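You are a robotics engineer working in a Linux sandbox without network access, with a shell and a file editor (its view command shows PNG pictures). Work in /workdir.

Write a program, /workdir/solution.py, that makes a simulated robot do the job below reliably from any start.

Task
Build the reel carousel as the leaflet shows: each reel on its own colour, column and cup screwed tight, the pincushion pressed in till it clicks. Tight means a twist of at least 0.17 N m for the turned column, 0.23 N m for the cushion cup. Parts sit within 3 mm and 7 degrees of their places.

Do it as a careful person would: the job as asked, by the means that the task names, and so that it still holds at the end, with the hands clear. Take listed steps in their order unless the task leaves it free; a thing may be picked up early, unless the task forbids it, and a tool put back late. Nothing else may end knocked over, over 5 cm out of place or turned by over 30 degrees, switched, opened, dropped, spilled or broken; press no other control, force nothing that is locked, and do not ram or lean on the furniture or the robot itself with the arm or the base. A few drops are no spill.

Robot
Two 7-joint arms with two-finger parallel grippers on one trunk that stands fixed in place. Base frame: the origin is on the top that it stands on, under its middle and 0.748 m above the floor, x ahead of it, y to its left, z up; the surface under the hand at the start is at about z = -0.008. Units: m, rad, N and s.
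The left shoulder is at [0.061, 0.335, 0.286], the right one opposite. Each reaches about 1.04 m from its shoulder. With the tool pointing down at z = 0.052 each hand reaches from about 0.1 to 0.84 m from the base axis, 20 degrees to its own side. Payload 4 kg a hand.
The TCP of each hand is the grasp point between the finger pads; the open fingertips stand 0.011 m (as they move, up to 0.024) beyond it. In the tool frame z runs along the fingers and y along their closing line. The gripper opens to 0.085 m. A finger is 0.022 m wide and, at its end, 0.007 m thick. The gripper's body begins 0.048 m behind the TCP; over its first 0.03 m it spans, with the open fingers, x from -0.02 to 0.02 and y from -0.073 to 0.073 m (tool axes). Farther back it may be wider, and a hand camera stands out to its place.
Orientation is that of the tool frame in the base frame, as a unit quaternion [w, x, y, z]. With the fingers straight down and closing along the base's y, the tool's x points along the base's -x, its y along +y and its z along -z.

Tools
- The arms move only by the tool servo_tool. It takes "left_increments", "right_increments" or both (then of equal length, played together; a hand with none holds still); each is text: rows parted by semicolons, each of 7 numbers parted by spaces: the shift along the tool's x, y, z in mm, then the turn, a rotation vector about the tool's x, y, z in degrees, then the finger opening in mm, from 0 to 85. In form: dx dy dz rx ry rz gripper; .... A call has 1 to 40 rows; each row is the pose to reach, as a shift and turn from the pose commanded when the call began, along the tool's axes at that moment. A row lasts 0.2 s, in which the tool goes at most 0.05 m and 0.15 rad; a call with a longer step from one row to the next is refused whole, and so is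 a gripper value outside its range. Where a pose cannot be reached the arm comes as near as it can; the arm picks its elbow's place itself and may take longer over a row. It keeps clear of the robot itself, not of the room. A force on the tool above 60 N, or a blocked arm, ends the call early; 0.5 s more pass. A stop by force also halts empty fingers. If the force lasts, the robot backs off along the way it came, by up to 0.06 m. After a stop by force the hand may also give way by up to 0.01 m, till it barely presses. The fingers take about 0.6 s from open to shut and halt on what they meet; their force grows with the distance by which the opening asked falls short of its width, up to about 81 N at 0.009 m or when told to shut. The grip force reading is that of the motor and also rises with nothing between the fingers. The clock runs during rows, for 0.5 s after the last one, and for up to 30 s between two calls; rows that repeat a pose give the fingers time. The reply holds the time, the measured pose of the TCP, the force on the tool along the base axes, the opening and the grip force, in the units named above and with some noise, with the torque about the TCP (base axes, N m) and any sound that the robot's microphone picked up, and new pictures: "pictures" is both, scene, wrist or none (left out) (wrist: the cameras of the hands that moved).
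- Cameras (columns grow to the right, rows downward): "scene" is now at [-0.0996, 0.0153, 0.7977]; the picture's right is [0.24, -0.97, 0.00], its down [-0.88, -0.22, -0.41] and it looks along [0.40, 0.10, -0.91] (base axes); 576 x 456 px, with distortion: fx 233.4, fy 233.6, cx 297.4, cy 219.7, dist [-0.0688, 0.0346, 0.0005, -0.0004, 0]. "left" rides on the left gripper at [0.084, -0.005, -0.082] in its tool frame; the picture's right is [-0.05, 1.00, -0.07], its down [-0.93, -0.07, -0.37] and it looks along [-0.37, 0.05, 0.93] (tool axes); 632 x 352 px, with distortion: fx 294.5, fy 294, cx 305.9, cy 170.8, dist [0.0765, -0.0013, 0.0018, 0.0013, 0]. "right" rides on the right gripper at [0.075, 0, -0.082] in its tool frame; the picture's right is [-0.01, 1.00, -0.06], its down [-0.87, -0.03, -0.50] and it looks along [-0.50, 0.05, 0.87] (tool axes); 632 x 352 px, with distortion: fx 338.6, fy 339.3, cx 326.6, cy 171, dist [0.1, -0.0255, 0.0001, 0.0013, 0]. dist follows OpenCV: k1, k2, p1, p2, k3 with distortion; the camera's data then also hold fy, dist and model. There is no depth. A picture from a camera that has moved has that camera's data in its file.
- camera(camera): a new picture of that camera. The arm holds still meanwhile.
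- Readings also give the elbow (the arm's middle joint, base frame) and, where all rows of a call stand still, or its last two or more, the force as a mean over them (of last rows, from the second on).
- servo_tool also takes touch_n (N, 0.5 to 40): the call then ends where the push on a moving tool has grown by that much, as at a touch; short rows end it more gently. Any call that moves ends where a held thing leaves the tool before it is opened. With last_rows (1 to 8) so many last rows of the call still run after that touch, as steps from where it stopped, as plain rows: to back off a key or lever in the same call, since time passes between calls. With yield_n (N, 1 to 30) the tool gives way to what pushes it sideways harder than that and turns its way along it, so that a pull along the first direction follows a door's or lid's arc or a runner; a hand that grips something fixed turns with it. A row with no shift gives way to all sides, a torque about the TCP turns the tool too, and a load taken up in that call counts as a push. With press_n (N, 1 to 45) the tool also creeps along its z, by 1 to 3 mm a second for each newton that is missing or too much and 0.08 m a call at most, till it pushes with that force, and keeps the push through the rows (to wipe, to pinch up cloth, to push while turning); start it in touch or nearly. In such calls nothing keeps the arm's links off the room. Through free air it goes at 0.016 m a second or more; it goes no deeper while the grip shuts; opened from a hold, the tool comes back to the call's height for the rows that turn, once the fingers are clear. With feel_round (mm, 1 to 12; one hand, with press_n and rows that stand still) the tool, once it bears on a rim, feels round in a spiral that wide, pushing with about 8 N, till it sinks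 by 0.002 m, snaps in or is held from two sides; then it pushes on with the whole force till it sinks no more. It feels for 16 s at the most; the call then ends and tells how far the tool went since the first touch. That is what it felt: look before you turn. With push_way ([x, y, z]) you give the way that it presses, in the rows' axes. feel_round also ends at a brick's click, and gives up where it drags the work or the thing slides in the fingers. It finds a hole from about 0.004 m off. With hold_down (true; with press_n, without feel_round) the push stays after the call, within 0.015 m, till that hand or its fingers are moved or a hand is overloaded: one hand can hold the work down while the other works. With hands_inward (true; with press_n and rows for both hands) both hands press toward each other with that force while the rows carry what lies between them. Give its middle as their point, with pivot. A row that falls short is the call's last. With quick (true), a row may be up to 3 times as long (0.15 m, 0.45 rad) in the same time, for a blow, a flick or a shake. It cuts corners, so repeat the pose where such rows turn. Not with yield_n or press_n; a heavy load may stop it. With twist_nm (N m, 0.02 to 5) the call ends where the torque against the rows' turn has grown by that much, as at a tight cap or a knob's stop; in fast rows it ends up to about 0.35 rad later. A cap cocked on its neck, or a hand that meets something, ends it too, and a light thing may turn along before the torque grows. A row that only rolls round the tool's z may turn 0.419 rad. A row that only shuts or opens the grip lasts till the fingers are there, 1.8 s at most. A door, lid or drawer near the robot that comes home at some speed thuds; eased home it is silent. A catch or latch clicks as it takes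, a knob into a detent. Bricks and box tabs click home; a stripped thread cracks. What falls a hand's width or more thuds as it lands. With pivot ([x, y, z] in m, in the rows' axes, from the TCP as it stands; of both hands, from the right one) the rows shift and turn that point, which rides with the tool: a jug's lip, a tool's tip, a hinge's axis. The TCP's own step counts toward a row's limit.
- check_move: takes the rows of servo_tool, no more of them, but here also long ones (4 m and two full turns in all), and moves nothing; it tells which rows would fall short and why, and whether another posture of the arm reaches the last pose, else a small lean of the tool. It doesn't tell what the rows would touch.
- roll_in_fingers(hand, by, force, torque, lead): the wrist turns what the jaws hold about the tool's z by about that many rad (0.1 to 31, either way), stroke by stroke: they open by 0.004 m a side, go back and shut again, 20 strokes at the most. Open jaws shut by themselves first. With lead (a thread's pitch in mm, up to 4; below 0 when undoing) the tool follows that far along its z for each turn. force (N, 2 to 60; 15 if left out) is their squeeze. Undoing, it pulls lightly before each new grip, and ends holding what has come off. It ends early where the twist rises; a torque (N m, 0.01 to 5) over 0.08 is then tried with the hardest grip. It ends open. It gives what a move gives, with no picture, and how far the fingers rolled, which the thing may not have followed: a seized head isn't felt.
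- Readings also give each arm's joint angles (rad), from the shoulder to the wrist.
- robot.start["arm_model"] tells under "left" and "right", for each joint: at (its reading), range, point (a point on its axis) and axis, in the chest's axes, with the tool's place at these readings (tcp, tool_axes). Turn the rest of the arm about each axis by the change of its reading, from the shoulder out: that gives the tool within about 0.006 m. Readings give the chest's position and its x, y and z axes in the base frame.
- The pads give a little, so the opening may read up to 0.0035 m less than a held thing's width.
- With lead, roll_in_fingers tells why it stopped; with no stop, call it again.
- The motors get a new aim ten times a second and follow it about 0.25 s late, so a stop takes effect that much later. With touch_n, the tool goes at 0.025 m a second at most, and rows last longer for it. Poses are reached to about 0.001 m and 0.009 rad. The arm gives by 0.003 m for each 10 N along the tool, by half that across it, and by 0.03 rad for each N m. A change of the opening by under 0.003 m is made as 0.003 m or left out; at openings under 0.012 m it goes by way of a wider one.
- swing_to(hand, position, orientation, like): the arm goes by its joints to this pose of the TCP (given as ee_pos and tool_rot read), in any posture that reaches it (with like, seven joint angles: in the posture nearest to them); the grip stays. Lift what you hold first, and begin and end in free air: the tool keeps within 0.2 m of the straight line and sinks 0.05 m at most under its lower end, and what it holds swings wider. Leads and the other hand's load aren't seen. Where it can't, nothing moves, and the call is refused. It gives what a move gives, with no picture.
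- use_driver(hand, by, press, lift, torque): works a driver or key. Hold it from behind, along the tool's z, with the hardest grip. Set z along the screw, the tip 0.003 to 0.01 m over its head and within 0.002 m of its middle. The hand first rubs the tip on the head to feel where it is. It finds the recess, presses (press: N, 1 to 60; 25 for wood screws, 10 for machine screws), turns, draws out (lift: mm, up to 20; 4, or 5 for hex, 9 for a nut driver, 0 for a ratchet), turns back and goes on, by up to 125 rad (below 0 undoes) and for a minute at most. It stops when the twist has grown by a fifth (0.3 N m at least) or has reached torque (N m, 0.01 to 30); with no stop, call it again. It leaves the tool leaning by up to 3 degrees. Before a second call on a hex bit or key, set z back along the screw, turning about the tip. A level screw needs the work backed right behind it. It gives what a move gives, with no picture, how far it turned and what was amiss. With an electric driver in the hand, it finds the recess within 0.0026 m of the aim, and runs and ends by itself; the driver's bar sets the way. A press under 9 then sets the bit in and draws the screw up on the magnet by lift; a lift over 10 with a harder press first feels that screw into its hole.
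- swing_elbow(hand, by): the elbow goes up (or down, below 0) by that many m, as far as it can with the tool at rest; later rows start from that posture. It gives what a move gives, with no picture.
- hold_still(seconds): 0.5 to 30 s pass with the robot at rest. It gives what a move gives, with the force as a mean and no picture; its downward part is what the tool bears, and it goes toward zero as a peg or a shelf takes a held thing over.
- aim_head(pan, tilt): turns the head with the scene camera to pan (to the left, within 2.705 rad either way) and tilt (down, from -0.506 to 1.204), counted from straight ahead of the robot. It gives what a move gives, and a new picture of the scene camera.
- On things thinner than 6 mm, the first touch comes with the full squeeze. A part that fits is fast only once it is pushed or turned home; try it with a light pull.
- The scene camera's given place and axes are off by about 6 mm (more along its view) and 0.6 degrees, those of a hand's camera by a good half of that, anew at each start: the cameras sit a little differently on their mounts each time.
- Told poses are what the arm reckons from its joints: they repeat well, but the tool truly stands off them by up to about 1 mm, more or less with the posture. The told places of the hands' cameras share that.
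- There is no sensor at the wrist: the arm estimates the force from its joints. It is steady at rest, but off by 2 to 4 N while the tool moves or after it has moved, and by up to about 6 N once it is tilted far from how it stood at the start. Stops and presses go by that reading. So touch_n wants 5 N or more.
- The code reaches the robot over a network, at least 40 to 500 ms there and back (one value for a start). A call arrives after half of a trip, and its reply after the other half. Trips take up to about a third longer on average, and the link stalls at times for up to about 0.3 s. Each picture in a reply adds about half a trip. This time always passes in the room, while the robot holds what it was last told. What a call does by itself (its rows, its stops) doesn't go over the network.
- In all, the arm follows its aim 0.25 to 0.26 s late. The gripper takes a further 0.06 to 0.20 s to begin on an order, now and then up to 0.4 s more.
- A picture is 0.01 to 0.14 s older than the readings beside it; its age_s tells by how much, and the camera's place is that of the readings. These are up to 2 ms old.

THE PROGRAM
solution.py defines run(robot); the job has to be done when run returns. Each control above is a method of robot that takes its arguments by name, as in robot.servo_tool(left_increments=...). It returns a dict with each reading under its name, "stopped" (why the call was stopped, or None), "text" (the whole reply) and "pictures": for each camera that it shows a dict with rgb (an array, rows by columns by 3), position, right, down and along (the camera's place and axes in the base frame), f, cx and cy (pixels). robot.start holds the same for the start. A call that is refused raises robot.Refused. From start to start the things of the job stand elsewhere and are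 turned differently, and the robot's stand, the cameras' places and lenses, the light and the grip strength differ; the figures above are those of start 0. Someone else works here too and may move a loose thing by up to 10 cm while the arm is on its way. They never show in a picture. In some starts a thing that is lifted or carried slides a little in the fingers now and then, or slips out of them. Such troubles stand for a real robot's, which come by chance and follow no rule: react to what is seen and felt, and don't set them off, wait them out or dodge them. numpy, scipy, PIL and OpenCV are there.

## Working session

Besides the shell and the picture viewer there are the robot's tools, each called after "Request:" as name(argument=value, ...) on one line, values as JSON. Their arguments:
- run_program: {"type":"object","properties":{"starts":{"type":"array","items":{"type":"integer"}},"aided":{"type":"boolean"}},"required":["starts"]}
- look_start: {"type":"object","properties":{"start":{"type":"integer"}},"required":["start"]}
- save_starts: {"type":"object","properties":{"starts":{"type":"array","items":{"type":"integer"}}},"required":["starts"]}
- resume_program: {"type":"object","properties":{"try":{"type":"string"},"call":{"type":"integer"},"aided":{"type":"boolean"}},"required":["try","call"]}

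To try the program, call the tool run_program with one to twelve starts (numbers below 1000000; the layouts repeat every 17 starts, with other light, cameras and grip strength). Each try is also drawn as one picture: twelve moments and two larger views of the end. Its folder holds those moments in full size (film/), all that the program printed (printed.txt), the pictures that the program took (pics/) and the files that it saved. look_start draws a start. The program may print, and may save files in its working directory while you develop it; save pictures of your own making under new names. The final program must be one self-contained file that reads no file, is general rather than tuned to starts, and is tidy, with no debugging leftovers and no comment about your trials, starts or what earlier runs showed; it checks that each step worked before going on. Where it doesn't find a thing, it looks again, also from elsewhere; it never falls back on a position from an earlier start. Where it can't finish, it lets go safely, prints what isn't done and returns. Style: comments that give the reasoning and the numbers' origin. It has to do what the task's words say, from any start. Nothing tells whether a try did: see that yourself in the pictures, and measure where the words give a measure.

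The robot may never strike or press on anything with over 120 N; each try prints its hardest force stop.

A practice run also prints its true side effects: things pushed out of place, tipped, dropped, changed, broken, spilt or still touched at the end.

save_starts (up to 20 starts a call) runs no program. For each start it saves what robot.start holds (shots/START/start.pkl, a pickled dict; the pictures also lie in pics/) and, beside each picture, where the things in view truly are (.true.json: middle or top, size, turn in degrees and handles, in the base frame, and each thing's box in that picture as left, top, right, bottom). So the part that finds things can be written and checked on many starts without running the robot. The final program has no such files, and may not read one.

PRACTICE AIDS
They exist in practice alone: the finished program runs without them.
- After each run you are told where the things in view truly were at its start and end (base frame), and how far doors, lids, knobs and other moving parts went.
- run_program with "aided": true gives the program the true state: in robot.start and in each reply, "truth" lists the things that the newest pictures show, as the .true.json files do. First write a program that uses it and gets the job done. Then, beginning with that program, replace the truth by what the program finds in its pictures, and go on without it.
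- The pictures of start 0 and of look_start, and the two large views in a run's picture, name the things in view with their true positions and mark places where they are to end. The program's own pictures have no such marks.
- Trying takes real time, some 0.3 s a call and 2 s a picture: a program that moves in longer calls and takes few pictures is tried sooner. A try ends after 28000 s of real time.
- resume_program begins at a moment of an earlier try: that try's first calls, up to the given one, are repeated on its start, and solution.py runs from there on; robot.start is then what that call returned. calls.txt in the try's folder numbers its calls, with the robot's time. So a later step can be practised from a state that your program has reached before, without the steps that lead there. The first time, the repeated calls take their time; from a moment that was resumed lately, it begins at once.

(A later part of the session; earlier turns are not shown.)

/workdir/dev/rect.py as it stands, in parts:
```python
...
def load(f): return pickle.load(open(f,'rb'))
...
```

```bash
cd /workdir && cat dev/src/c_parts.py dev/src/d_view.py
```

```text
# ---------------------------------------------------------------- the kit

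class Kind:
    """A part's shape in mm, at the kit's nominal size; z runs up from the middle of its foot.

    profile: (radius, z) corners of the turned body. pegs: (x, profile) of further bodies.
    marks: (x, y, radius, z) of holes and painted discs. bulk: (x, radius, z, z) cylinders
    that enclose it. paint: (z, z, material) of the body's faces. grip: (z, width) where the
    pads' lower ends close on it when it stands.
    """

    def __init__(self, name, profile, paint, grip=None, marks=(), pegs=(), bulk=None):
        self.name, self.paint, self.grip, self.marks = name, paint, grip, marks
        self.profile = np.array(profile, float)
        self.solids = [(0, self.profile)] + [(x, np.array(peg, float)) for x, peg in pegs]
        self.radius, self.height = self.profile.max(0)
        self.bulk = np.array(bulk or [(0, self.radius, 0, self.height)], float)


# The shapes are measured on rectified close pictures. The whole kit is larger or smaller
# by one factor, which the calibration finds.
RING, DISC, PEG_RING, HOLDER_PITCH = 66, 21, 44, 40
PEG = [(6.3, 8), (6.3, 17), (4.5, 22)]
BASE = Kind("base", [(92, 0), (92, 22)], [(0, 22, "wood")], pegs=[(0, [(3.7, 22), (3.7, 34)])],
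            marks=[(x, y, DISC, 22) for x, y, _ in RING * level(around(6))],
            bulk=[(0, 92, 0, 22), (0, 4, 22, 34)])
HOLDER = Kind("holder", [(25, 0), (25, 24)], [(0, 24, "brown")],
              bulk=[(HOLDER_PITCH * (k - 2.5), 29, 0, 24) for k in range(6)])
COLUMN = Kind("column", [(18, 0), (18, 14), (11, 22), (13.5, 32), (13.5, 76), (11, 85),
                         (16, 93), (15, 98)], [(0, 98, "wood")], grip=(76, 32),
              pegs=[(0, [(3, 98), (3, 124)])], bulk=[(0, 18, 0, 18), (0, 15, 0, 98), (0, 3, 0, 124)])
DOWEL = Kind("dowel", [(4, 0), (4, 64)], [(0, 64, "wood")], grip=(42, 8))
REEL = Kind("reel", [(16, 0), (16, 3), (15.3, 3.1), (15.3, 38.9), (16, 39), (16, 42)],
            [(0, 3, "wood"), (3, 39, "thread"), (39, 42, "wood")], grip=(16, 32),
            marks=[(0, 0, 5, 0), (0, 0, 5, 42)])
SHELF = Kind("shelf", [(56, 0), (56, 8)], [(0, 8, "wood")], grip=(10, 29),
             pegs=[(0, [(14.5, 8), (14.5, 22)]), (PEG_RING, PEG), (-PEG_RING, PEG)],
             marks=[(0, 0, 4.5, 22)],
             bulk=[(0, 56, 0, 8), (0, 14.5, 0, 22), (PEG_RING, 7, 0, 22), (-PEG_RING, 7, 0, 22)])
CUP = Kind("cup", [(14, 0), (14, 6), (21, 10), (21, 26)], [(0, 26, "brown")], grip=(6, 42),
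           marks=[(0, 0, 17, 26), (0, 0, 4, 0)])
CUSHION = Kind("cushion", [(16.5, 0), (16.5, 8), (22, 12), (23.5, 19), (22.3, 26), (19, 31),
                           (10, 35), (1, 36)], [(0, 8, "wood"), (8, 36, "red")], grip=(11, 47))
THIMBLE = Kind("thimble", [(9.7, 0), (8.3, 18), (7, 24)], [(0, 24, "steel")], grip=(3, 19))


class Part:
    """A thing of the kit: the middle of its foot, its axes (z up its length) and m per mm."""

    def __init__(self, kind, foot, axes, size):
        self.kind, self.foot, self.axes, self.size = kind, foot, axes, size
        self.colour = None
        self.seated = False

    @property
    def axis(self):
        return self.axes[:, 2]

    @property
    def yaw(self):
        return bearing(self.axes[:, 0])

    @property
    def upright(self):
        return self.axis[2] > 0.7

    @property
    def middle(self):
        return self.point(0, 0, self.kind.height / 2)

    def point(self, x, y, z):
        return self.foot + self.axes @ [x, y, z] * self.size

    def world(self, points):
        return self.foot + points @ self.axes.T * self.size

    def moved(self, shift, turn=np.eye(3)):
        """A copy, turned about its middle and shifted."""
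        middle = self.middle
        return Part(self.kind, middle + shift + turn @ (self.foot - middle), turn @ self.axes,
                    self.size)

    def carried(self, at, axes):
        """A copy in the base frame of a part that is given in this tool frame."""
        return Part(self.kind, at + axes @ self.foot, axes @ self.axes, self.size)

    def held(self, at, axes):
        """A copy in this tool frame."""
        return self.carried(-axes.T @ at, axes.T)

    def cylinders(self):
        """Rows of middle, axis, radius and half height."""
        x, radius, low, high = self.kind.bulk.T
        middles = self.world(np.c_[x, 0 * x, (low + high) / 2])
        return np.c_[middles, np.tile(self.axis, (len(x), 1)), radius * self.size,
                     (high - low) / 2 * self.size]

    def balls(self):
        """Small balls round the rims of its cylinders."""
        rims = [radius * level(around(6 + int(radius / 4))) + [x, 0, z]
                for x, radius, low, high in self.kind.bulk for z in (low, (low + high) / 2, high)]
        points = self.world(np.vstack(rims))
        return np.c_[points, np.full(len(points), MM)]


def cylinder_gap(balls, cylinders):
    offset = balls[:, None, :3] - cylinders[:, :3]
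    along = (offset * cylinders[:, 3:6]).sum(-1)
    out = np.sqrt(np.maximum((offset**2).sum(-1) - along**2, 0)) - cylinders[:, 6]
    past = np.abs(along) - cylinders[:, 7]
    apart = np.hypot(np.maximum(out, 0), np.maximum(past, 0)) + np.minimum(np.maximum(out, past), 0)
    return (apart - balls[:, 3:]).min(initial=1.0)


# ---------------------------------------------------------------- pictures

class Camera:
    """A pinhole with OpenCV's distortion, at a place and with axes (right, down, along)."""

    def __init__(self, lens, at, axes):
        self.lens, self.at, self.axes = lens, at, axes
        self.height, self.width = lens["rgb"].shape[:2]

    def project(self, points):
        """Pixels (column, row); far outside the picture for what the lens cannot see."""
        lens = self.lens
        q = (points - self.at) @ self.axes
        depth = np.maximum(q[..., 2], 1e-4)
        x, y = q[..., 0] / depth, q[..., 1] / depth
        k1, k2, p1, p2, k3 = lens.get("dist", np.zeros(5))
        # Beyond the picture's corners the polynomial folds back, so it is held there.
        r2 = np.minimum(x * x + y * y, 0.3 * (self.width**2 + self.height**2) / lens["f"] ** 2)
        gain = 1 + r2 * (k1 + r2 * (k2 + r2 * k3)) + np.clip(2 * (p1 * y + p2 * x), -0.1, 0.1)
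        return np.stack([lens["f"] * (x * gain + p2 * r2) + lens["cx"],
                         lens.get("fy", lens["f"]) * (y * gain + p1 * r2) + lens["cy"]], -1)


class View(Camera):
    """One picture, with a mask of the pixels that the robot itself does not cover."""

    def __init__(self, picture, correction):
        axes = np.c_[picture["right"], picture["down"], picture["along"]]
        self.told = np.array(picture["position"]), Rotation.from_matrix(axes).as_matrix()
        super().__init__(picture, *self.told)
        self.correct(correction)
        self.image = cv2.GaussianBlur(np.float32(picture["rgb"]), (0, 0), 0.7)
        # Ratios of the channels hardly change with shade or exposure.
        logs = np.log(cv2.GaussianBlur(self.image, (0, 0), 0.7) + 8)
        self.tint = np.ascontiguousarray(logs[..., ::2] - logs[..., 1:2])
        self.light = logs.mean(-1)
        self.clear = np.ones((self.height, self.width), np.uint8)

    def correct(self, correction):
        """Shifts and turns the camera, in its own axes, from where it was told to be."""
        at, axes = self.told
        self.at, self.axes = at + axes @ correction[:3], axes @ turn_by(correction[3:])

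    def cover(self, points):
        """Masks the convex body with these corners."""
        pixels = np.clip(self.project(points), -3000, 3000)
        cv2.fillConvexPoly(self.clear, cv2.convexHull(np.int32(pixels.round())), 0)

    def cover_balls(self, balls):
        spokes = level(around(10))
        for ball in balls[(balls[:, :3] - self.at) @ self.axes[:, 2] > 2 * balls[:, 3]]:
            ray = unit(ball[:3] - self.at)
            across = unit(np.cross(ray, self.axes[:, 0]))
            self.cover(ball[:3] + 1.15 * ball[3] * spokes @ [across, np.cross(ray, across), ray])

    def cover_fingers(self, at, axes, opening, margin):
        half, tip = opening / 2, fingertip(opening)
        pad = [(0.011, half - margin, tip + margin), (0.011, half + 0.008 + margin, tip + margin),
               (0.011, half + 0.013 + margin, tip - 0.005), (0.011, half - margin, tip - 0.04),
               (0.011, half + 0.014 + margin, tip - 0.04)]
        links = [(0.019, half + 0.002, tip - 0.036), (0.014, half + 0.033, tip - 0.036),
                 (0.019, 0.008, -0.06), (0.019, 0.075, -0.06)]
        for body in (pad, links):
            for side in (-1, 1):
                corners = [(s * (x + margin), side * y, z) for x, y, z in body for s in (-1, 1)]
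                self.cover(at + np.array(corners) @ axes.T)

    def sample(self, image, pixels):
        """The image's values at these pixels, zero outside."""
        grid = np.float32(np.clip(pixels, -9, 3000))
        rows = grid.reshape(-1, grid.shape[-2], 2)
        if not rows.size:
            return np.zeros(pixels.shape[:-1] + image.shape[2:], image.dtype)
        values = cv2.remap(image, rows, None, cv2.INTER_LINEAR)
        return values.reshape(pixels.shape[:-1] + image.shape[2:])

    def shows(self, pixels):
        return self.sample(np.float32(self.clear), pixels) > 0.99

    def find_table(self, tint=None):
        """Marks the table's pixels, and takes colours as relative to the table's from here on.

        Without a tint from an earlier picture of the same camera, the table is the
        commonest colour on the plane in front of the robot.
        """
        x, y = np.meshgrid(np.arange(0.05, 0.5, 0.01), np.arange(-0.7, 0.7, 0.01))
        pixels = self.project(np.stack([x, y, 0 * x], -1))
        if tint is None:
            tints = self.sample(self.tint, pixels)[self.shows(pixels)]
            some = tints[:: len(tints) // 200 + 1]
            tint = some[(norm(some[:, None] - tints) < 0.05).sum(1).argmax()]
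        near = (norm(self.tint - tint) < 0.09) & (self.clear > 0)
        enough = near.sum() > 2000
        self.table_tint = np.median(self.tint[near], 0) if enough else tint
        self.tint -= self.table_tint
        self.light -= np.median(self.light[near] if enough else self.light)
        table = np.uint8((norm(self.tint) < 0.09) & (self.light > -0.7)) & self.clear
        self.table = cv2.medianBlur(table, 3)
```

```bash
cd /workdir && cat dev/src/g_room.py dev/src/h_arm.py dev/collect.py
```

```text
# ---------------------------------------------------------------- the room

class Room:
    """Walls, and whatever stands on the table without being a known part of the kit.

    A sight line that ends on bare table is empty, so each picture carves free space out of
    a stack of level grids.
    """

    CELL = 0.005
    LOW = np.array([-0.25, -1.3])
    SHAPE = (250, 540)
    # Floors of the layers; the last value is above the leaflets, the tallest things here.
    LEVELS = np.array([0, 0.02, 0.04, 0.065, 0.09, 0.12, 0.16, 0.2, 0.25, 0.3])
    CARVED = 7

    def __init__(self):
        self.cells = np.float32(self.LOW + self.CELL * np.moveaxis(np.indices(self.SHAPE), 0, -1))
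        self.free = np.zeros((len(self.LEVELS) - 1,) + self.SHAPE, bool)
        self.floor = -0.005
        self.walls, self.top, self.distances = [], None, None

    def carve(self, view, reach, erode):
        table = cv2.erode(view.table, np.ones((erode, erode), np.uint8))
        box = self.index(view.at[:2] + np.array([[-reach, -reach], [reach, reach]]))
        window = slice(*box[0]), slice(*box[1])
        cells = self.cells[window]
        for free, height in zip(self.free, self.LEVELS[:self.CARVED]):
            points = np.dstack([cells, np.full(cells.shape[:2], self.floor + height, np.float32)])
            free[window] |= view.sample(table, view.project(points)) > 0

    def index(self, points):
        index = np.int32((points[..., :2] - self.LOW) / self.CELL + 0.5)
        return tuple(np.moveaxis(np.clip(index, 0, np.subtract(self.SHAPE, 1)), -1, 0))

    def find_walls(self):
        """The table's front edge gives its axes; walls stand along its other edges."""
        seen = ndimage.binary_opening(self.free[0], np.ones((7, 7)))
        labels = ndimage.label(seen)[0]
        large = np.bincount(labels.ravel()) * self.CELL**2 > 0.008
        points = self.cells[seen & large[labels]]
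        hull = cv2.approxPolyDP(cv2.convexHull(points), 0.008, True)[:, 0]
        edges = np.roll(hull, -1, 0) - hull
        middles = hull + edges / 2
        at_front = (middles[:, 0] < 0.25) & (middles[:, 0] > self.LOW[0] + 0.02)
        edge = edges[(np.abs(edges[:, 1]) * at_front).argmax()]
        along = unit(edge) * np.sign(edge[1])
        back = np.array([along[1], -along[0]])
        self.walls = [(way, (points @ way).max()) for way in (along, -along, back)]
        self.top = self.cells @ back > (points @ back).min()
        for way, limit in self.walls:
            self.top &= self.cells @ way < limit

    def rebuild(self, known):
        """Works out the distance to foreign things in each layer; known are balls to leave out."""
        taken = np.uint8(self.top & ~self.free[0])
        for ball in known:
            row, column = self.index(ball)
            cv2.circle(taken, (int(column), int(row)), int((ball[3] + 0.014) / self.CELL), 0, -1)
        taken = ndimage.binary_opening(taken, np.ones((4, 4)))
        # What hides the table right up to the back is a leaflet; it rises by 1.4 in 1.
        bare = ndimage.binary_opening(self.top & ~taken, np.ones((4, 4)))
        hidden = np.cumsum(bare[::-1], 0)[::-1] == 0
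        ramp = 1.5 * self.CELL * np.cumsum(hidden & self.top, 0)
        # Its upper corners, like the windmill's sails, stand out beyond the footprint.
        ramp = np.maximum(ramp, ndimage.maximum_filter1d(ramp, 15, 1) - 0.06)
        things = taken & ~hidden
        spread = cv2.distanceTransform(np.uint8(~things), cv2.DIST_L2, 3) * self.CELL
        self.distances = []
        for layer, (free, height) in enumerate(zip(self.free, self.LEVELS)):
            full = ramp > height
            if layer < self.CARVED:
                full |= spread <= min(height, 0.04)
            self.distances.append(cv2.distanceTransform(np.uint8(free | ~full), cv2.DIST_L2, 5))
        self.distances = np.stack(self.distances, -1) * self.CELL

    def wall_gap(self, balls):
        return min((limit - balls[:, :2] @ way - balls[:, 3]).min() for way, limit in self.walls)

    def thing_gap(self, balls):
        above = np.maximum(balls[:, 2:3] - self.floor - self.LEVELS[1:], 0)
        return (np.hypot(self.distances[self.index(balls)], above).min(1) - balls[:, 3]).min()


# ---------------------------------------------------------------- moving

class Link:
    """The robot and its newest readings."""

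    def __init__(self, robot):
        self.robot, self.readings = robot, robot.start

    def call(self, control, **arguments):
        try:
            reply = getattr(self.robot, control)(**arguments)
        except self.robot.Refused as refusal:
            raise Trouble(f"{control} was refused: {refusal}") from None
        if "left_ee_pos" in reply:
            self.readings = reply
        return reply


class Arm:
    """One arm: its readings, its camera's calibration and what it holds."""

    # A little under a row's limits, as rows count from the commanded pose, not the measured one.
    ROW_SHIFT, ROW_TURN = 0.044, 0.135

    def __init__(self, link, hand):
        self.link, self.hand = link, hand
        self.opening = min(self.width, WIDE_OPEN)
        self.correction = np.zeros(6)
        self.calibrated = False
        self.load = None

    def reading(self, name):
        return np.array(self.link.readings[f"{self.hand}_{name}"])

    @property
    def at(self):
        return self.reading("ee_pos")

    @property
    def axes(self):
        return Rotation.from_quat(np.roll(self.reading("tool_rot"), -1)).as_matrix()

    @property
    def width(self):
        return float(self.reading("width"))

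    @property
    def pose(self):
        x, y, z = self.axes.T
        return Pose(self.at, np.arctan2(y[0], -y[1]), np.arctan2(-x[2], -z[2]))

    def balls(self):
        elbow, wrist = self.reading("elbow"), self.pose.wrist
        return np.vstack([stand_balls(self.hand), rod(SHOULDER[self.hand], elbow, 0.06, 10),
                          rod(elbow, wrist, 0.055, 8),
                          placed(hand_balls(min(self.width, WIDE_OPEN)), self.at, self.axes)])

    def rows(self, rows, **options):
        """Plays rows of shift and rotation vector in the tool's axes, at the present opening."""
        text = ";".join(" ".join(f"{value:.3f}" for value in
                                 (*np.divide(row[:3], MM), *np.degrees(row[3:]), self.opening / MM))
                        for row in rows)
        reply = self.link.call("servo_tool", **{f"{self.hand}_increments": text}, **options)
        if "out of reach" in reply["text"]:
            raise Trouble(reply["text"].splitlines()[-1])
        return reply

    def play(self, poses, rest=0, **options):
        """Goes through poses that lie a row apart; returns why it was stopped, or None."""
        poses = list(poses) + [poses[-1]] * rest
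        for first in range(0, len(poses), 40):
            at, axes = self.at, self.axes
            rows = [np.r_[(pose.at - at) @ axes, Rotation.from_matrix(axes.T @ pose.axes).as_rotvec()]
                    for pose in poses[first:first + 40]]
            stopped = self.rows(rows, **options)["stopped"]
            if stopped:
                return stopped
        return None

    def straight(self, goal, step=ROW_SHIFT, **options):
        start = self.pose
        turn, tip = wrap(goal.heading - start.heading), goal.lean - start.lean
        count = int(max(norm(goal.at - start.at) / step, np.hypot(turn, tip) / self.ROW_TURN)) + 1
        return self.play([Pose(start.at + (goal.at - start.at) * f, start.heading + turn * f,
                               start.lean + tip * f) for f in np.arange(1, count + 1) / count],
                         **options)

    def grip(self, opening):
        self.opening = float(np.clip(opening, 0, WIDE_OPEN))
        self.rows([np.zeros(6)])

    def sweep(self, start, goal):
        """Poses a row apart, with the wrist on an arc round the shoulder.

        The heading is counted from the arm's own bearing, so the wrist never has to roll
        through the end of its range.
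        """
        shoulder = SHOULDER[self.hand]

        def polar(pose):
            reach = pose.wrist - shoulder
            return np.array([norm(reach[:2]), bearing(reach), pose.at[2],
                             wrap(pose.heading - bearing(reach)), pose.lean])

        def plain(radius, swing, height, roll, lean):
            at = shoulder + radius * level(swing) - WRIST_TO_TCP * np.sin(lean) * level(swing + roll)
            return Pose(np.r_[at[:2], height], swing + roll, lean)

        count = 1
        while True:
            poses = [plain(*values) for values in np.linspace(polar(start), polar(goal), count + 1)]
            excess = max(max(norm(b.at - a.at) / self.ROW_SHIFT,
                             np.hypot(b.heading - a.heading, b.lean - a.lean) / self.ROW_TURN)
                         for a, b in zip(poses, poses[1:]))
            if excess <= 1:
                return poses[1:] if excess > 0.02 else []
            count = max(count + 1, int(count * excess))


class Mover:
    """Plans and makes the arms' moves through free air."""

    ROOMY = 0.022

    def __init__(self, link, room, parts):
        self.link, self.room, self.parts = link, room, parts
        self.arms = {hand: Arm(link, hand) for hand in SIDE}

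    def other(self, arm):
        return next(other for other in self.arms.values() if other is not arm)

    def rest_pose(self, arm):
        """High over the leaflets, and swung outward as far as the wall allows."""
        for swing in np.radians(np.arange(75, -40, -10)) * SIDE[arm.hand]:
            at = SHOULDER[arm.hand] * [1, 1, 0] + 0.3 * level(swing) + 0.36 * UP
            pose = Pose(at, swing, 0.0)
            if self.room.wall_gap(placed(hand_balls(WIDE_OPEN), at, pose.axes)) > 0.04:
                break
        return pose

    def gauge(self, arm, opening, load=None, skip=(), alone=False):
        """A function that gives the least gap round the arm at a pose, -1 where it can't be had.

        The other arm is taken to be at rest, or where it is if this one moves alone.
        """
        other = self.other(arm)
        if alone:
            body = other.balls()
        else:
            rest = self.rest_pose(other)
            elbow = posture(other.hand, rest)[0]
            body = np.vstack([stand_balls(other.hand), rod(SHOULDER[other.hand], elbow, 0.06, 10),
                              rod(elbow, rest.wrist, 0.055, 8), rod(rest.wrist, rest.at, 0.08, 6)])
        body = np.vstack([body, MAST])
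        stand = stand_balls(arm.hand)
        own = hand_balls(opening)
        own = np.vstack([own, load.balls()]) if load else own
        cylinders = np.vstack([np.zeros((0, 8))] + [part.cylinders() for part in self.parts
                                                    if part not in skip])
        # The fingertips and the load may come right down to the table; the rest may not.
        bulky = own[:, 3] > 0.01

        def least_gap(pose):
            elbow, slack = posture(arm.hand, pose)
            if slack < 0.1:
                return -1.0
            hand = placed(own, pose.at, pose.axes)
            upper = rod(SHOULDER[arm.hand], elbow, 0.05, 9)
            whole = np.vstack([hand, upper[3:], rod(elbow, pose.wrist, 0.06, 6)])
            return min(self.room.wall_gap(whole), self.room.thing_gap(whole) + 0.004,
                       cylinder_gap(hand, cylinders), gap(whole, body),
                       gap(hand, np.vstack([stand, upper])),
                       (hand[bulky, 2] - hand[bulky, 3]).min() - self.room.floor)

        return least_gap

    @staticmethod
    def drawn_in(arm, pose):
        shoulder = SHOULDER[arm.hand]
        at = shoulder + 0.32 * level(bearing(pose.wrist - shoulder))
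        return Pose(np.r_[at[:2], pose.at[2]], pose.heading, 0.0)

    def route(self, arm, goal, gauge):
        """Up, across and down, as low as leaves room; if need be with the hand drawn in."""
        start = arm.pose
        ends = gauge(start), gauge(goal)
        best, best_gap = None, -np.inf
        for drawn_in in (False, True):
            for height in np.arange(max(start.at[2], goal.at[2]), 0.45, 0.035):
                stops = [start] + [pose.shifted((height - pose.at[2]) * UP) for pose in (start, goal)]
                if drawn_in:
                    stops[1:] = [start.shifted(min(height - start.at[2], 0.09) * UP),
                                 *(self.drawn_in(arm, pose) for pose in stops[1:]),
                                 goal.shifted(min(height - goal.at[2], 0.09) * UP)]
                poses = [pose for a, b in zip(stops, stops[1:] + [goal]) for pose in arm.sweep(a, b)]
                spare = 1.0
                for pose in poses:
                    # Near its ends a route cannot be roomier than the ends are themselves.
                    need = min([self.ROOMY] + [end - 0.004 + 0.15 * norm(pose.at[:2] - stop.at[:2])
                                               for end, stop in zip(ends, (start, goal))
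                                               if norm(pose.at[:2] - stop.at[:2]) < 0.12])
                    spare = min(spare, gauge(pose) - need)
                    if spare < best_gap:
                        break
                if spare >= 0:
                    return poses or [goal]
                if spare > best_gap:
                    best, best_gap = poses, spare
        if best_gap < 0.004 - self.ROOMY:
            raise Trouble(f"the {arm.hand} hand finds no free way")
        return best

    def travel(self, arm, goal, rest=0, alone=False):
        if not alone:
            self.park(self.other(arm))
        gauge = self.gauge(arm, max(arm.opening, min(arm.width, WIDE_OPEN)), arm.load, alone=alone)
        stopped = arm.play(self.route(arm, goal, gauge), rest)
        if stopped:
            raise Trouble(f"the {arm.hand} hand was stopped on its way: {stopped}")
        # The plans count on the elbow being up; the arm lets it drift as the wrist rolls.
        off = posture(arm.hand, goal)[0] - arm.reading("elbow")
        if norm(off) > 0.13:
            self.link.call("swing_elbow", hand=arm.hand, by=float(off[2]))

    def park(self, arm):
        rest = self.rest_pose(arm)
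        if norm(arm.at - rest.at) > 0.06:
            self.travel(arm, rest, alone=True)


import pickle,time
def run(robot):
    import sys; sys.stdout=open('log.txt','w',buffering=1)
    link=Link(robot); room=Room(); parts=[]; M=Mover(link,room,parts); tints={}; truth={}; n=[0]
    rng=np.random.default_rng(int(abs(robot.start['left_ee_pos'][2])*1e4))
    def view(cam,reply,tag):
        for t in reply['truth']: truth[(t['name'],)+tuple(t['centre'])]=t
        v=View(reply['pictures'][cam],np.zeros(6))
        for a in M.arms.values():
            if a.hand==cam: v.cover_fingers(a.at,a.axes,min(a.width,.085),0.004); v.cover_balls(stand_balls(cam))
            else: v.cover_balls(a.balls())
        v.cover_balls(MAST); v.find_table(tints.get(cam)); tints.setdefault(cam,v.table_tint)
        if tag in('scene','survey'): room.carve(v,2 if cam=='scene' else 0.6,2)
        pickle.dump(dict(reply['pictures'][cam],cam=cam,state={k:v for k,v in link.readings.items() if k not in('pictures','truth','arm_model')},truth=reply['truth']),open(f'{n[0]:02d}_{tag}.pkl','wb')); n[0]+=1
    def go(a,p,rest=0):
        t=time.process_time();c=link.readings['clock']
        M.travel(a,p,rest); print(a.hand,p.at.round(2),round(p.heading,2),round(p.lean,2),'err',((a.at-p.at)*1000).round(1),'elbow',round(norm(posture(a.hand,p)[0]-a.reading('elbow')),3),'cpu',round(time.process_time()-t,2),'dt',round(link.readings['clock']-c,1))
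    view('scene',robot.start,'scene'); pan=robot.start['head pan, tilt'][0]
    view('scene',link.call('aim_head',pan=-0.5,tilt=1.1),'scene'); room.find_walls(); room.rebuild(MAST[:0])
    for a in sorted(M.arms.values(),key=lambda a:-a.at[1]*SIDE[a.hand]): M.park(a)
    view('scene',link.call('aim_head',pan=pan,tilt=1.1),'scene'); room.find_walls(); room.rebuild(MAST[:0])
    B=np.array([t for t in truth.values() if t['name']=='carousel base'][0]['centre'])
    for a in M.arms.values():
        g=M.gauge(a,0.085)
        for dy in(0.38,0.15,-0.1,-0.35):
            T=np.array([0.3,B[1]+dy,0])
            if T[1]*SIDE[a.hand]<-0.05: continue
            C=[Pose(T+0.03*level(h)+z*UP+[dx,0,0],h,0.) for z in(0.26,0.35) for dx in(0,0.07) for h in rng.permutation(around(12))]
            C=[p for p in C if g(p)>0.025 and abs(wrap(p.heading-a.pose.heading))<1.6]
            if C: go(a,C[0]); view(a.hand,link.call('camera',camera=a.hand),'survey'); room.rebuild(MAST[:0])
    K={'carousel base':BASE,'reel dowel':DOWEL,'cotton reel':REEL,'thimble shelf':SHELF,'steel thimble':THIMBLE,'turned column':COLUMN,'cushion cup':CUP,'pincushion':CUSHION,'dowel holder':HOLDER}
    size=[t for t in truth.values() if t['name']=='carousel base'][0]['size'][0]/184
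    for t in truth.values():
        for k,kind in K.items():
            if k in t['name']:
                R=turn_z(np.radians(t['yaw']))@turn_y(np.radians(t['tilt'])); parts.append(Part(kind,np.array(t['centre'])-R[:,2]*kind.height/2*size,R,size)); parts[-1].colour=t['name']
    room.rebuild(np.vstack([p.cylinders()[:,[0,1,2,6]] for p in parts]))
    pickle.dump(truth,open('truth.pkl','wb'))
    jobs=[]
    want=[p for p in parts if p.kind in(COLUMN,SHELF,CUP,CUSHION,THIMBLE)]+[p for p in parts if p.kind is DOWEL][:1]+list(rng.permutation([p for p in parts if p.kind is REEL])[:3])
    for p in want:
        C=[]
        for a in M.arms.values():
            g=M.gauge(a,0.085)
            for lean in(0,0.5):
                for h in around(8):
                    q=Pose(p.middle*[1,1,0]+UP*(0.11 if p.kind is DOWEL else 0.085),h,lean)
                    if g(q)>0.015: C.append((lean+0.2*abs(wrap(h-bearing(q.wrist-SHOULDER[a.hand])))+0.2*rng.random()+0.5*norm(q.at-SHOULDER[a.hand]),a.hand,q,p.kind.name))
        if C: jobs.append(min(C,key=lambda c:c[0])[1:])
        else: print('no look',p.colour)
    a=min(M.arms.values(),key=lambda a:abs(norm(B[:2]-SHOULDER[a.hand][:2])-0.45)); g=M.gauge(a,0.085); b=bearing(B-SHOULDER[a.hand])
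    cal=[]
    for h,lean,d in((-1.9,0,0.25),(-0.9,-0.4,0.24),(0,0,0.33),(0.9,0.35,0.25),(1.9,0,0.25)):
        R=Pose(B,b+h,lean).axes; q=Pose(B-R@(np.array([0.08,0,-0.082])+d*np.array([-0.33,0,0.94])),b+h,lean)
        if g(q)>0.015: cal.append((a.hand,q,'calib'))
    jobs.sort(key=lambda j:(j[0]==a.hand,j[1].at[1]))
    for h,q,tag in jobs+cal:
        try: go(M.arms[h],q,1)
        except Trouble as e: print('TROUBLE',e); continue
        view(h,link.call('camera',camera=h),tag)
    pickle.dump(truth,open('truth.pkl','wb')); print('cpu',time.process_time())
```

View /workdir/start0/pics/000_scene.png

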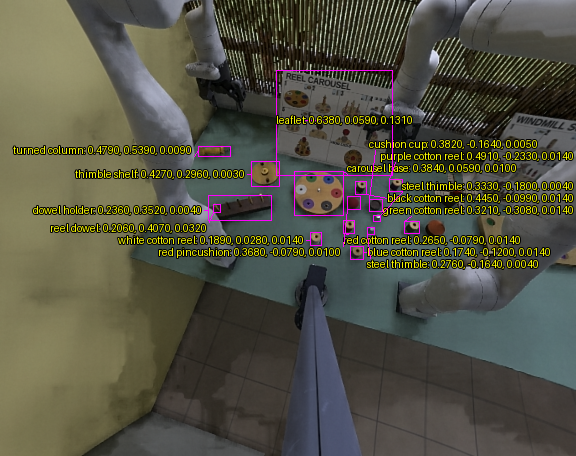

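```bash
cd /workdir && cat dev/mont.py dev/rect.py && ls runs/010_start3 runs/010_start3/* | head -80 && cat runs/010_start2/log.txt && python3 -c "
import pickle
t=pickle.load(open('runs/010_start3/truth.pkl','rb'))
for v in t.values(): print(v)
"
```

```text
import sys,pickle,numpy as np,cv2
from PIL import Image
# usage: mont.py out cols scale [flip] files
out,cols,sc=sys.argv[1],int(sys.argv[2]),float(sys.argv[3]); fs=sys.argv[4:]
flip=fs[0]=='flip'
if flip: fs=fs[1:]
ims=[]
for f in fs:
    a=pickle.load(open(f,'rb'))['rgb'] if f.endswith('pkl') else np.array(Image.open(f).convert('RGB'))
    if flip:a=a[::-1,::-1]
    a=cv2.resize(np.ascontiguousarray(a),None,fx=sc,fy=sc,interpolation=cv2.INTER_CUBIC if sc>=1 else cv2.INTER_AREA)
    cv2.putText(a,f.split('/')[-1][:-4],(4,14),0,0.45,(255,255,0),1)
    ims.append(a)
H=max(a.shape[0] for a in ims);W=max(a.shape[1] for a in ims)
R=(len(ims)+cols-1)//cols
M=np.zeros((R*H,cols*W,3),np.uint8)
for i,a in enumerate(ims): M[i//cols*H:i//cols*H+a.shape[0],i%cols*W:i%cols*W+a.shape[1]]=a
Image.fromarray(M).save(out)
import pickle,numpy as np,cv2
from PIL import Image
def load(f): return pickle.load(open(f,'rb'))
def proj(p,P):
    d=P-p['position']; z=d@p['along']; x=d@p['right']/z; y=d@p['down']/z
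    k1,k2,p1,p2,k3=p['dist']; r=x*x+y*y; g=1+r*(k1+r*(k2+r*k3))
    return np.stack([p['f']*(x*g+2*p1*x*y+p2*(r+2*x*x))+p['cx'],p['fy']*(y*g+p1*(r+2*y*y)+2*p2*x*y)+p['cy']],-1)
def rect(p,O,U,V,ur,vr,k,step,gam=0.7):
    u=np.arange(ur[0]*k,ur[1]*k)/k; v=np.arange(vr[1]*k,vr[0]*k,-1)/k
    P=np.array(O)+u[None,:,None]*np.array(U)/1000+v[:,None,None]*np.array(V)/1000
    m=proj(p,P).astype(np.float32)
    a=cv2.remap(p['rgb'],m[...,0],m[...,1],cv2.INTER_CUBIC); a=(255*(a/255.)**gam).astype(np.uint8); b=a.copy()
    for t in range(-1000,1000,step):
        if ur[0]<t<ur[1]: c=int((t-ur[0])*k); b[:,c]=(255,255,255); cv2.putText(a,str(t),(c-8,10),0,0.35,(255,255,0));cv2.putText(b,str(t),(c-8,10),0,0.35,(255,255,0))
        if vr[0]<t<vr[1]: c=int((vr[1]-t)*k); b[c]=(255,255,255); cv2.putText(a,str(t),(0,c+3),0,0.35,(255,255,0));cv2.putText(b,str(t),(0,c+3),0,0.35,(255,255,0))
    return cv2.addWeighted(a,0.75,b,0.25,0)
runs/010_start3/00_scene.pkl
runs/010_start3/01_scene.pkl
runs/010_start3/02_scene.pkl
runs/010_start3/03_survey.pkl
runs/010_start3/04_survey.pkl
runs/010_start3/05_survey.pkl
runs/010_start3/06_survey.pkl
runs/010_start3/07_survey.pkl
runs/010_start3/08_reel.pkl
runs/010_start3/09_shelf.pkl
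runs/010_start3/10_reel.pkl
runs/010_start3/11_calib.pkl
runs/010_start3/12_calib.pkl
runs/010_start3/13_calib.pkl
runs/010_start3/14_calib.pkl
runs/010_start3/15_calib.pkl
runs/010_start3/calls.txt
runs/010_start3/film.png
runs/010_start3/log.txt
runs/010_start3/printed.txt
runs/010_start3/solution.py
runs/010_start3/truth.pkl

runs/010_start3:
00_scene.pkl
01_scene.pkl
02_scene.pkl
03_survey.pkl
04_survey.pkl
05_survey.pkl
06_survey.pkl
07_survey.pkl
08_reel.pkl
09_shelf.pkl
10_reel.pkl
11_calib.pkl
12_calib.pkl
13_calib.pkl
14_calib.pkl
15_calib.pkl
calls.txt
film
film.png
log.txt
pics
printed.txt
solution.py
truth.pkl

runs/010_start3/film:
00_0s.png
01_1s.png
02_11s.png
03_12s.png
04_18s.png
05_27s.png
06_43s.png
07_53s.png
08_61s.png
09_67s.png
10_72s.png
11_72s.png

runs/010_start3/pics:
000_left.json
000_left.png
000_right.json
000_right.png
000_scene.json
000_scene.png
001_scene.json
001_scene.png
005_scene.json
005_scene.png
007_left.json
007_left.png
010_left.json
010_left.png
014_right.json
014_right.png
{'name': 'carousel base', 'centre': [0.368, -0.117, 0.015], 'size': [0.198, 0.198, 0.037], 'yaw': -104.0, 'tilt': 0, 'foot_top_z': [-0.003, 0.033]}
{'name': 'reel dowel', 'centre': [0.095, 0.238, 0.037], 'size': [0.009, 0.009, 0.069], 'yaw': 75.0, 'tilt': 0, 'foot_top_z': [0.003, 0.072]}
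{'name': 'red cotton reel', 'centre': [0.267, -0.231, 0.019], 'size': [0.034, 0.034, 0.045], 'yaw': 6.0, 'tilt': 0, 'foot_top_z': [-0.003, 0.042]}
{'name': 'reel dowel', 'centre': [0.104, 0.196, 0.037], 'size': [0.009, 0.009, 0.069], 'yaw': 32.0, 'tilt': 0, 'foot_top_z': [0.003, 0.072]}
{'name': 'blue cotton reel', 'centre': [0.244, -0.365, 0.019], 'size': [0.034, 0.034, 0.045], 'yaw': 114.0, 'tilt': 0, 'foot_top_z': [-0.003, 0.042]}
{'name': 'reel dowel', 'centre': [0.113, 0.154, 0.037], 'size': [0.009, 0.009, 0.069], 'yaw': -18.0, 'tilt': 0, 'foot_top_z': [0.003, 0.072]}
{'name': 'green cotton reel', 'centre': [0.334, -0.461, 0.019], 'size': [0.034, 0.034, 0.045], 'yaw': -141.0, 'tilt': 0, 'foot_top_z': [-0.003, 0.042]}
{'name': 'reel dowel', 'centre': [0.121, 0.111, 0.037], 'size': [0.009, 0.009, 0.069], 'yaw': -142.0, 'tilt': 0, 'foot_top_z': [0.003, 0.072]}
{'name': 'white cotton reel', 'centre': [0.339, -0.392, 0.019], 'size': [0.034, 0.034, 0.045], 'yaw': 26.0, 'tilt': 0, 'foot_top_z': [-0.003, 0.042]}
{'name': 'reel dowel', 'centre': [0.13, 0.069, 0.037], 'size': [0.009, 0.009, 0.069], 'yaw': -39.0, 'tilt': 0, 'foot_top_z': [0.003, 0.072]}
{'name': 'purple cotton reel', 'centre': [0.401, -0.247, 0.019], 'size': [0.034, 0.034, 0.045], 'yaw': 54.0, 'tilt': 0, 'foot_top_z': [-0.003, 0.042]}
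{'name': 'reel dowel', 'centre': [0.139, 0.027, 0.037], 'size': [0.009, 0.009, 0.069], 'yaw': -161.0, 'tilt': 0, 'foot_top_z': [0.003, 0.072]}
{'name': 'black cotton reel', 'centre': [0.497, -0.325, 0.019], 'size': [0.034, 0.034, 0.045], 'yaw': -103.0, 'tilt': 0, 'foot_top_z': [-0.003, 0.042]}
{'name': 'thimble shelf', 'centre': [0.547, 0.233, 0.008], 'size': [0.121, 0.121, 0.024], 'yaw': 89.0, 'tilt': 0, 'foot_top_z': [-0.003, 0.02]}
{'name': 'steel thimble', 'centre': [0.139, -0.325, 0.009], 'size': [0.021, 0.021, 0.026], 'yaw': -174.0, 'tilt': 0, 'foot_top_z': [-0.003, 0.022]}
{'name': 'steel thimble', 'centre': [0.541, -0.397, 0.009], 'size': [0.021, 0.021, 0.026], 'yaw': -39.0, 'tilt': 0, 'foot_top_z': [-0.003, 0.022]}
```

```bash
cd /workdir && cat dev/xlib.py dev/x4.py; tail -15 runs/008_start17/calls.txt | cut -c1-200; cat runs/008_start17/printed.txt | tail -30 | cut -c1-260; ls runs/008_start17
```

```text
import numpy as np, pickle, time
from scipy.spatial.transform import Rotation as Rot
from PIL import Image
def q2R(q): return Rot.from_quat([q[1],q[2],q[3],q[0]]).as_matrix()
def R2q(R):
    x,y,z,w=Rot.from_matrix(R).as_quat(); return [float(w),float(x),float(y),float(z)]
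DOWN=np.diag([-1.,1,-1])
def Rz(a): return Rot.from_rotvec([0,0,a]).as_matrix()
def Ry(a): return Rot.from_rotvec([0,a,0]).as_matrix()
def Rx(a): return Rot.from_rotvec([a,0,0]).as_matrix()
def down(yaw): return Rz(yaw)@DOWN
class X:
    def __init__(s,robot):
        s.r=robot; s.s=robot.start if 'left_width' in robot.start else robot.hold_still(seconds=0.5); s.g={h:s.s[h+'_width']*1000 for h in('left','right')}
        for h in s.g: s.g[h]=min(85,s.g[h])
        s.n=0
    def pose(s,h): return np.array(s.s[h+'_ee_pos']),q2R(s.s[h+'_tool_rot'])
    def call(s,name,**k):
        r=getattr(s.r,name)(**k)
        if 'left_ee_pos' in r: s.s=r
        return r
    def rows(s,h,p,R,g,v=0.045,w=0.14,hold=0):
        p0,R0=s.pose(h)
        d=R0.T@(np.array(p)-p0); rv=Rot.from_matrix(R0.T@R).as_rotvec()
        n=int(max(1,np.ceil(np.linalg.norm(d)/v),np.ceil(np.linalg.norm(rv)/w)))
        fr=[(i+1)/n for i in range(n)]+[1]*hold
        return [list(d*f*1000)+list(np.degrees(rv)*f)+[g] for f in fr]
    def txt(s,rows): return ';'.join(' '.join(f'{v:.3f}' for v in r) for r in rows)
    def go(s,h,p=None,R=None,g=None,v=0.045,w=0.14,hold=0,**k):
        p0,R0=s.pose(h)
        if p is None:p=p0
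        if R is None:R=R0
        if g is not None:s.g[h]=g
        while True:
            rows=s.rows(h,p,R,s.g[h],v,w,hold)
            r=s.call('servo_tool',**{h+'_increments':s.txt(rows[:40])},**k)
            if len(rows)<=40 or r['stopped']: return r
    def rel(s,h,rows,**k):
        s.g[h]=rows[-1][6]
        return s.call('servo_tool',**{h+'_increments':s.txt(rows)},**k)
    def grip(s,h,g):
        return s.rel(h,[[0]*6+[g]])
    def show(s,h,tag=''):
        r=s.s
        print(tag,'t',r['clock'],'p',r[h+'_ee_pos'],'q',r[h+'_tool_rot'],'F',r[h+'_force'],'M',r[h+'_moment'],'w',r[h+'_width'],'gf',r[h+'_grip_force'],'stop',r['stopped'])
    def cam(s,h,tag=None):
        r=s.r.camera(camera=h); p=r['pictures'][h]
        if tag:
            pickle.dump(dict(p,state={k:v for k,v in s.s.items() if k!='pictures'},truth=r.get('truth')),open(f'{tag}.pkl','wb'))
        s.last=r
        return p
    def mount(s,h):
        p=s.cam(h); t,R=s.pose(h)
        return R.T@(p['position']-t), R.T@np.c_[p['right'],p['down'],p['along']]
    def lookpose(s,h,target,dist,yaw,elev,m):
        # camera looks at target from dist, heading yaw, elev below the horizon
        al=np.array([np.cos(yaw)*np.cos(elev),np.sin(yaw)*np.cos(elev),-np.sin(elev)])
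        ri=np.array([-np.sin(yaw),np.cos(yaw),0]); dn=np.cross(al,ri)
        R=np.c_[ri,dn,al]@m[1].T
        return np.array(target)-al*dist-R@m[0],R
SIDE={'left':1,'right':-1}
UP,FORE,HAND=0.4208,0.3144,0.3095
def ik(h,p,R,swivel=0.0):
    sg=SIDE[h]; S=np.array([0.06,0.33*sg,0.286])
    W=np.array(p)-HAND*R[:,2]; d=np.linalg.norm(W-S); u=(W-S)/d
    if not 0.245<d<0.733: return None
    a=(UP**2-FORE**2+d*d)/(2*d); v=np.array([0,0,1.])-u*u[2]; v/=np.linalg.norm(v)
    v=v*np.cos(swivel)+np.cross(u,v)*np.sin(swivel)
    E=S+a*u+np.sqrt(UP**2-a*a)*v
    z=(E-S)/UP; y=np.cross(v,u); R3=np.c_[np.cross(y,z),y,z]
    def zyz(M):
        b=np.arccos(np.clip(M[2,2],-1,1)); return np.arctan2(M[1,2],M[0,2]),b,np.arctan2(M[2,1],-M[2,0])
    wrap=lambda x:(x+np.pi)%(2*np.pi)-np.pi
    q1,q2,q3=zyz(R3)
    if abs(q3)>np.pi/2: q1,q2,q3=wrap(q1+np.pi),-q2,wrap(q3+np.pi)
    q4=np.arccos(z@(W-E)/FORE)
    q5,q6,q7=zyz((R3@Ry(q4)).T@R@Rz(np.pi))
    return np.array([-sg*q1,q2,sg*q3,q4,sg*q5,q6,sg*q7])
def swing(x,h,p,R):
    q=ik(h,p,R)
    try:
        r=x.call('swing_to',hand=h,position=[float(v) for v in p],orientation=R2q(R),like=[float(v) for v in np.clip(q,-3.05,3.05)])
        print('swing',h,q.round(2),'->',r[h+'_joint angles'],'err',(np.array(r[h+'_ee_pos'])-p).round(4),r['clock'],r['stopped'])
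    except x.r.Refused as e: print('REFUSED',e); raise
def tool(head,tilt=0.0):
    # head: direction of the camera from the tool axis; tilt>0 leans the wrist toward the camera's side
    return Rz(head)@Ry(tilt)@np.diag([1.,-1,-1])
def extra(r):
    keys=('clock','left_','right_','chest','head pan','left joints','right joints')
    return ' | '.join(l for l in r['text'].split('\n') if not l.startswith(keys))
def tru(x,names,h='scene'):
    r=x.r.camera(camera=h)
    for t in r['truth']:
        if any(n in t['name'] for n in names): print('   TRUTH',t['name'],t['centre'],t['yaw'],t['tilt'],t['foot_top_z'])
def sh(x,h,tag=''):
    r=x.s; R=x.pose(h)[1]
    print(tag,'t',r['clock'],'p',r[h+'_ee_pos'],'hd %.3f'%np.arctan2(R[1,0],R[0,0]),'F',r[h+'_force'],'M',r[h+'_moment'],'w',r[h+'_width'],'gf',r[h+'_grip_force'],extra(r).replace("the force on the tool changed by as much as was asked; the commanded pose now lies on the row's line, as far along as the tool got","TOUCH")[:330])
def pick(x,h,p,R,go,gc,up=0.1):
    p=np.array(p); x.go(h,[p[0],p[1],0.2],R,g=go); x.go(h,p+[0,0,0.03],R); x.go(h,p,R,touch_n=10); x.grip(h,gc); sh(x,h,'pick'); x.go(h,p+[0,0,up],R)
def put(x,h,p,R,tag,forces=(10,),over=0.03,z=0.2):
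    p=np.array(p); x.go(h,[p[0],p[1],z],R); x.go(h,p+[0,0,over],R,hold=1); x.go(h,p+[0,0,over],R); x.cam(h,tag+'_over'); x.go(h,p,R,touch_n=6); sh(x,h,tag+' touch')
    way=[float(v) for v in R.T@[0,0,-1]]
    x.rel(h,[[0]*6+[x.g[h]]]*3,press_n=forces[0],feel_round=4,push_way=way); sh(x,h,tag+' feel')
    for f in forces[1:]:
        x.rel(h,[[0]*6+[x.g[h]]]*6,press_n=f,push_way=way); sh(x,h,tag+f' press{f}')
def run(robot):
    x=X(robot); h='left'
    x.call('hold_still',seconds=0.5); x.g={'left':50,'right':85}
    p,R=x.pose(h); x.go(h,p+[0,0,0.12],R)
    p,R=x.pose('right'); x.go('right',p+[0,-0.05,0.15],R); x.go('right',[0.35,-0.25,0.22],tool(-1.0))
    B=np.array([0.389,0.057,0])
    x.go(h,[0.35,0.3,0.24],tool(1.2)); x.go(h,[0.3,0.33,0.2],tool(0,0.45))
    R=tool(0,0.45); pick(x,h,np.array([0.246,0.333,0.054])-0.012*R[:,2],R,25,2,0.13)
    R=tool(1.0,0.45); put(x,h,np.array([0.4129,0.1226,0.054])-0.012*R[:,2],R,'dowelT',(10,20,30,40))
    x.grip(h,25); p,_=x.pose(h); x.go(h,p+[0,0,0.14],R); x.go(h,[0.43,0.35,0.22],tool(0.5))
    h='right'; R=tool(0.5); x.go(h,[0.25,0,0.25],R); pick(x,h,[0.286,0.258,0.066],R,25,2,0.13)
    x.go(h,[0.25,0,0.2],tool(-1)); R=tool(-1.7); put(x,h,[0.3651,-0.0086,0.066],R,'dowel',(10,20,30,40))
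    p,_=x.pose(h); x.go(h,p+[0,0,0.002],R,hold=3); sh(x,h,'pull'); x.go(h,p,R)
    x.grip(h,25); x.go(h,p+[0,0,0.14],R); tru(x,['dowel','base'],h)
    pick(x,h,[0.265,-0.079,0.035],R,46,28,0.13); put(x,h,[0.3651,-0.0086,0.058],R,'reel',over=0.06)
    x.grip(h,44); p,_=x.pose(h); x.go(h,p+[0,0,0.14],R); tru(x,['red cotton'],h); x.go(h,[0.38,-0.2,0.22],tool(-0.5))
    h='left'; R=tool(np.radians(33)); pick(x,h,[0.427,0.296,0.026],R,44,22,0.2)
    R=tool(np.radians(70)); put(x,h,B+[0,0,0.152],R,'shelf',over=0.04,z=0.23)
    x.grip(h,44); x.go(h,B+[0,0,0.25],R); tru(x,['shelf'],h); x.go(h,[0.43,0.35,0.25],R)
    h='right'; R=tool(-0.5); pick(x,h,[0.382,-0.164,0.02],R,58,38,0.22)
    x.go(h,[0.38,-0.1,0.24],tool(1.5));R=tool(2.8); put(x,h,B+[0,0,0.17],R,'cup',over=0.02,z=0.24)
    for i in range(5):
        x.rel(h,[[0,0,0,0,0,10*(k+1),38] for k in range(6)],press_n=8,twist_nm=0.25);sh(x,h,'turn')
    tru(x,['cup','shelf'],h)
124 368.0 s servo_tool
125 369.9 s servo_tool
126 373.5 s servo_tool
127 375.4 s servo_tool
128 376.3 s servo_tool
129 377.2 s servo_tool
130 377.4 s camera
131 378.4 s servo_tool
132 391.6 s servo_tool
133 392.6 s servo_tool
134 393.5 s servo_tool
135 394.4 s servo_tool
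136 395.4 s servo_tool
137 396.4 s servo_tool
138 396.6 s camera
pick t 264.0 p [0.2761, 0.182, 0.213] hd 0.483 F [-0.4, -6.0, 1.7] M [0.74, -0.28, -0.25] w 0.0023 gf 0.1 
dowel touch t 274.4 p [0.3654, -0.0092, 0.0656] hd -1.708 F [-0.4, 0.4, 0.9] M [-0.04, 0.02, 0.29] w 0.0023 gf 0.0 
dowel feel t 293.8 p [0.3726, -0.0034, 0.0365] hd -1.708 F [-1.9, -0.8, 11.6] M [-0.17, -0.02, 0.16] w 0.0005 gf 1.9 the right tool went since the first touch: [0.0059, 0.0049, -0.0016]
dowel press20 t 295.7 p [0.3728, -0.0029, 0.0354] hd -1.708 F [-3.5, -1.5, 19.5] M [-0.28, 0.04, 0.15] w 0.0 gf 20.4 
dowel press30 t 297.6 p [0.3728, -0.0029, 0.0352] hd -1.708 F [-5.6, -3.8, 29.8] M [-0.36, 0.11, 0.16] w 0.0 gf 20.9 
dowel press40 t 299.5 p [0.3728, -0.0029, 0.0351] hd -1.708 F [-7.7, -6.1, 40.3] M [-0.42, 0.17, 0.16] w 0.0 gf 21.2 
pull t 301.0 p [0.3728, -0.0029, 0.0352] hd -1.705 F [-7.0, -4.9, 36.1] M [-0.47, 0.1, 0.03] w 0.0 gf 20.5 
   TRUTH carousel base [0.389, 0.058, 0.01] -110.0 0 [-0.008, 0.027]
   TRUTH reel dowel [0.206, 0.407, 0.032] -113.0 0 [-0.002, 0.066]
   TRUTH reel dowel [0.226, 0.37, 0.032] -7.0 0 [-0.002, 0.066]
   TRUTH reel dowel [0.246, 0.333, 0.032] -71.0 0 [-0.002, 0.066]
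   TRUTH reel dowel [0.266, 0.296, 0.032] -102.0 0 [-0.002, 0.066]
   TRUTH reel dowel [0.286, 0.258, 0.032] 143.0 0 [-0.002, 0.066]
pick t 312.9 p [0.2645, -0.0789, 0.035] hd -1.700 F [0.4, 0.2, 1.3] M [-0.05, -0.05, 0.39] w 0.0335 gf 17.9 
reel touch t 321.0 p [0.3658, -0.0084, 0.0582] hd -1.700 F [0.3, 0.7, 1.8] M [-0.16, 0.07, 0.29] w 0.0335 gf 18.0 
reel feel t 329.4 p [0.3699, -0.0074, 0.0493] hd -1.692 F [-0.2, 1.1, 3.3] M [-0.25, 0.02, 0.15] w 0.0335 gf 18.8 the right tool went since the first touch: [0.004, 0.0005, -0.0077] | stopped in row 3 (right hand): it sank and bears again, or is held from two 
   TRUTH red cotton reel [0.37, -0.007, 0.037] 67.0 0 [0.015, 0.059]
pick t 339.1 p [0.3511, 0.2542, 0.16] hd 1.385 F [-0.8, -0.6, 0.0] M [0.07, -0.15, 0.15] w 0.0221 gf 0.0 
shelf touch t 344.7 p [0.3724, 0.1145, 0.1902] hd 1.283 F [0.3, 0.9, 0.6] M [-0.12, 0.16, 0.13] w 0.0221 gf 0.0 left hand out of reach, approached as far as the arm can: row 1 (row 1: joint 6, 7 at its end (1 is at the shoulder); short by 0.03 m and 0.035 rad)
shelf feel t 357.4 p [0.3732, 0.1124, 0.1096] hd 1.281 F [-0.7, 0.8, 2.2] M [0.0, -0.18, 0.2] w 0.0221 gf 0.0 
   TRUTH thimble shelf [0.427, 0.296, 0.003] 33.0 0 [-0.008, 0.015]
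pick t 368.0 p [0.3822, -0.1637, 0.0203] hd -0.499 F [-0.3, 0.6, 1.2] M [-0.07, -0.06, 0.36] w 0.0439 gf 18.4 
cup touch t 378.4 p [0.3848, -0.0114, 0.24] hd 2.232 F [-0.6, 0.0, 0.3] M [0.01, -0.14, 0.18] w 0.0439 gf 18.4 right hand out of reach, approached as far as the arm can: row 1 (row 1: the arm would meet the other arm; short by 0.02 m and 0.122 rad)
cup feel t 391.6 p [0.3851, -0.0111, 0.2196] hd 2.232 F [0.2, 0.7, 1.4] M [-0.15, 0.12, 0.33] w 0.0439 gf 18.3 right hand out of reach, approached as far as the arm can: row 2, 3 (row 2: the arm would meet the robot's body; short by 0.0 m and 0.0 rad)
turn t 392.6 p [0.3851, -0.0111, 0.2196] hd 2.232 F [0.2, 0.6, 1.3] M [-0.12, 0.12, 0.32] w 0.0439 gf 18.1 right hand out of reach, approached as far as the arm can: row 1 (row 1: the arm would meet the robot's body; short by 0.0 m and 0.175 rad)
turn t 393.5 p [0.3851, -0.0111, 0.2196] hd 2.232 F [0.2, 0.6, 1.3] M [-0.12, 0.11, 0.33] w 0.0439 gf 18.3 right hand out of reach, approached as far as the arm can: row 1 (row 1: the arm would meet the robot's body; short by 0.0 m and 0.175 rad)
turn t 394.4 p [0.3851, -0.0111, 0.2196] hd 2.232 F [0.2, 0.6, 1.3] M [-0.13, 0.12, 0.33] w 0.0439 gf 17.8 right hand out of reach, approached as far as the arm can: row 1 (row 1: the arm would meet the robot's body; short by 0.0 m and 0.175 rad)
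turn t 395.4 p [0.3851, -0.0111, 0.2196] hd 2.232 F [0.1, 0.7, 1.4] M [-0.13, 0.11, 0.33] w 0.0439 gf 18.4 right hand out of reach, approached as far as the arm can: row 1 (row 1: the arm would meet the robot's body; short by 0.0 m and 0.175 rad)
turn t 396.4 p [0.3851, -0.0111, 0.2196] hd 2.232 F [0.1, 0.6, 1.3] M [-0.12, 0.11, 0.33] w 0.0439 gf 18.5 right hand out of reach, approached as far as the arm can: row 1 (row 1: the arm would meet the robot's body; short by 0.0 m and 0.175 rad)
   TRUTH thimble shelf [0.427, 0.296, 0.003] 33.0 0 [-0.008, 0.015]
calls.txt
cup_over.pkl
dowelT_over.pkl
dowel_over.pkl
film
film.png
pics
printed.txt
reel_over.pkl
shelf_over.pkl
solution.py
```

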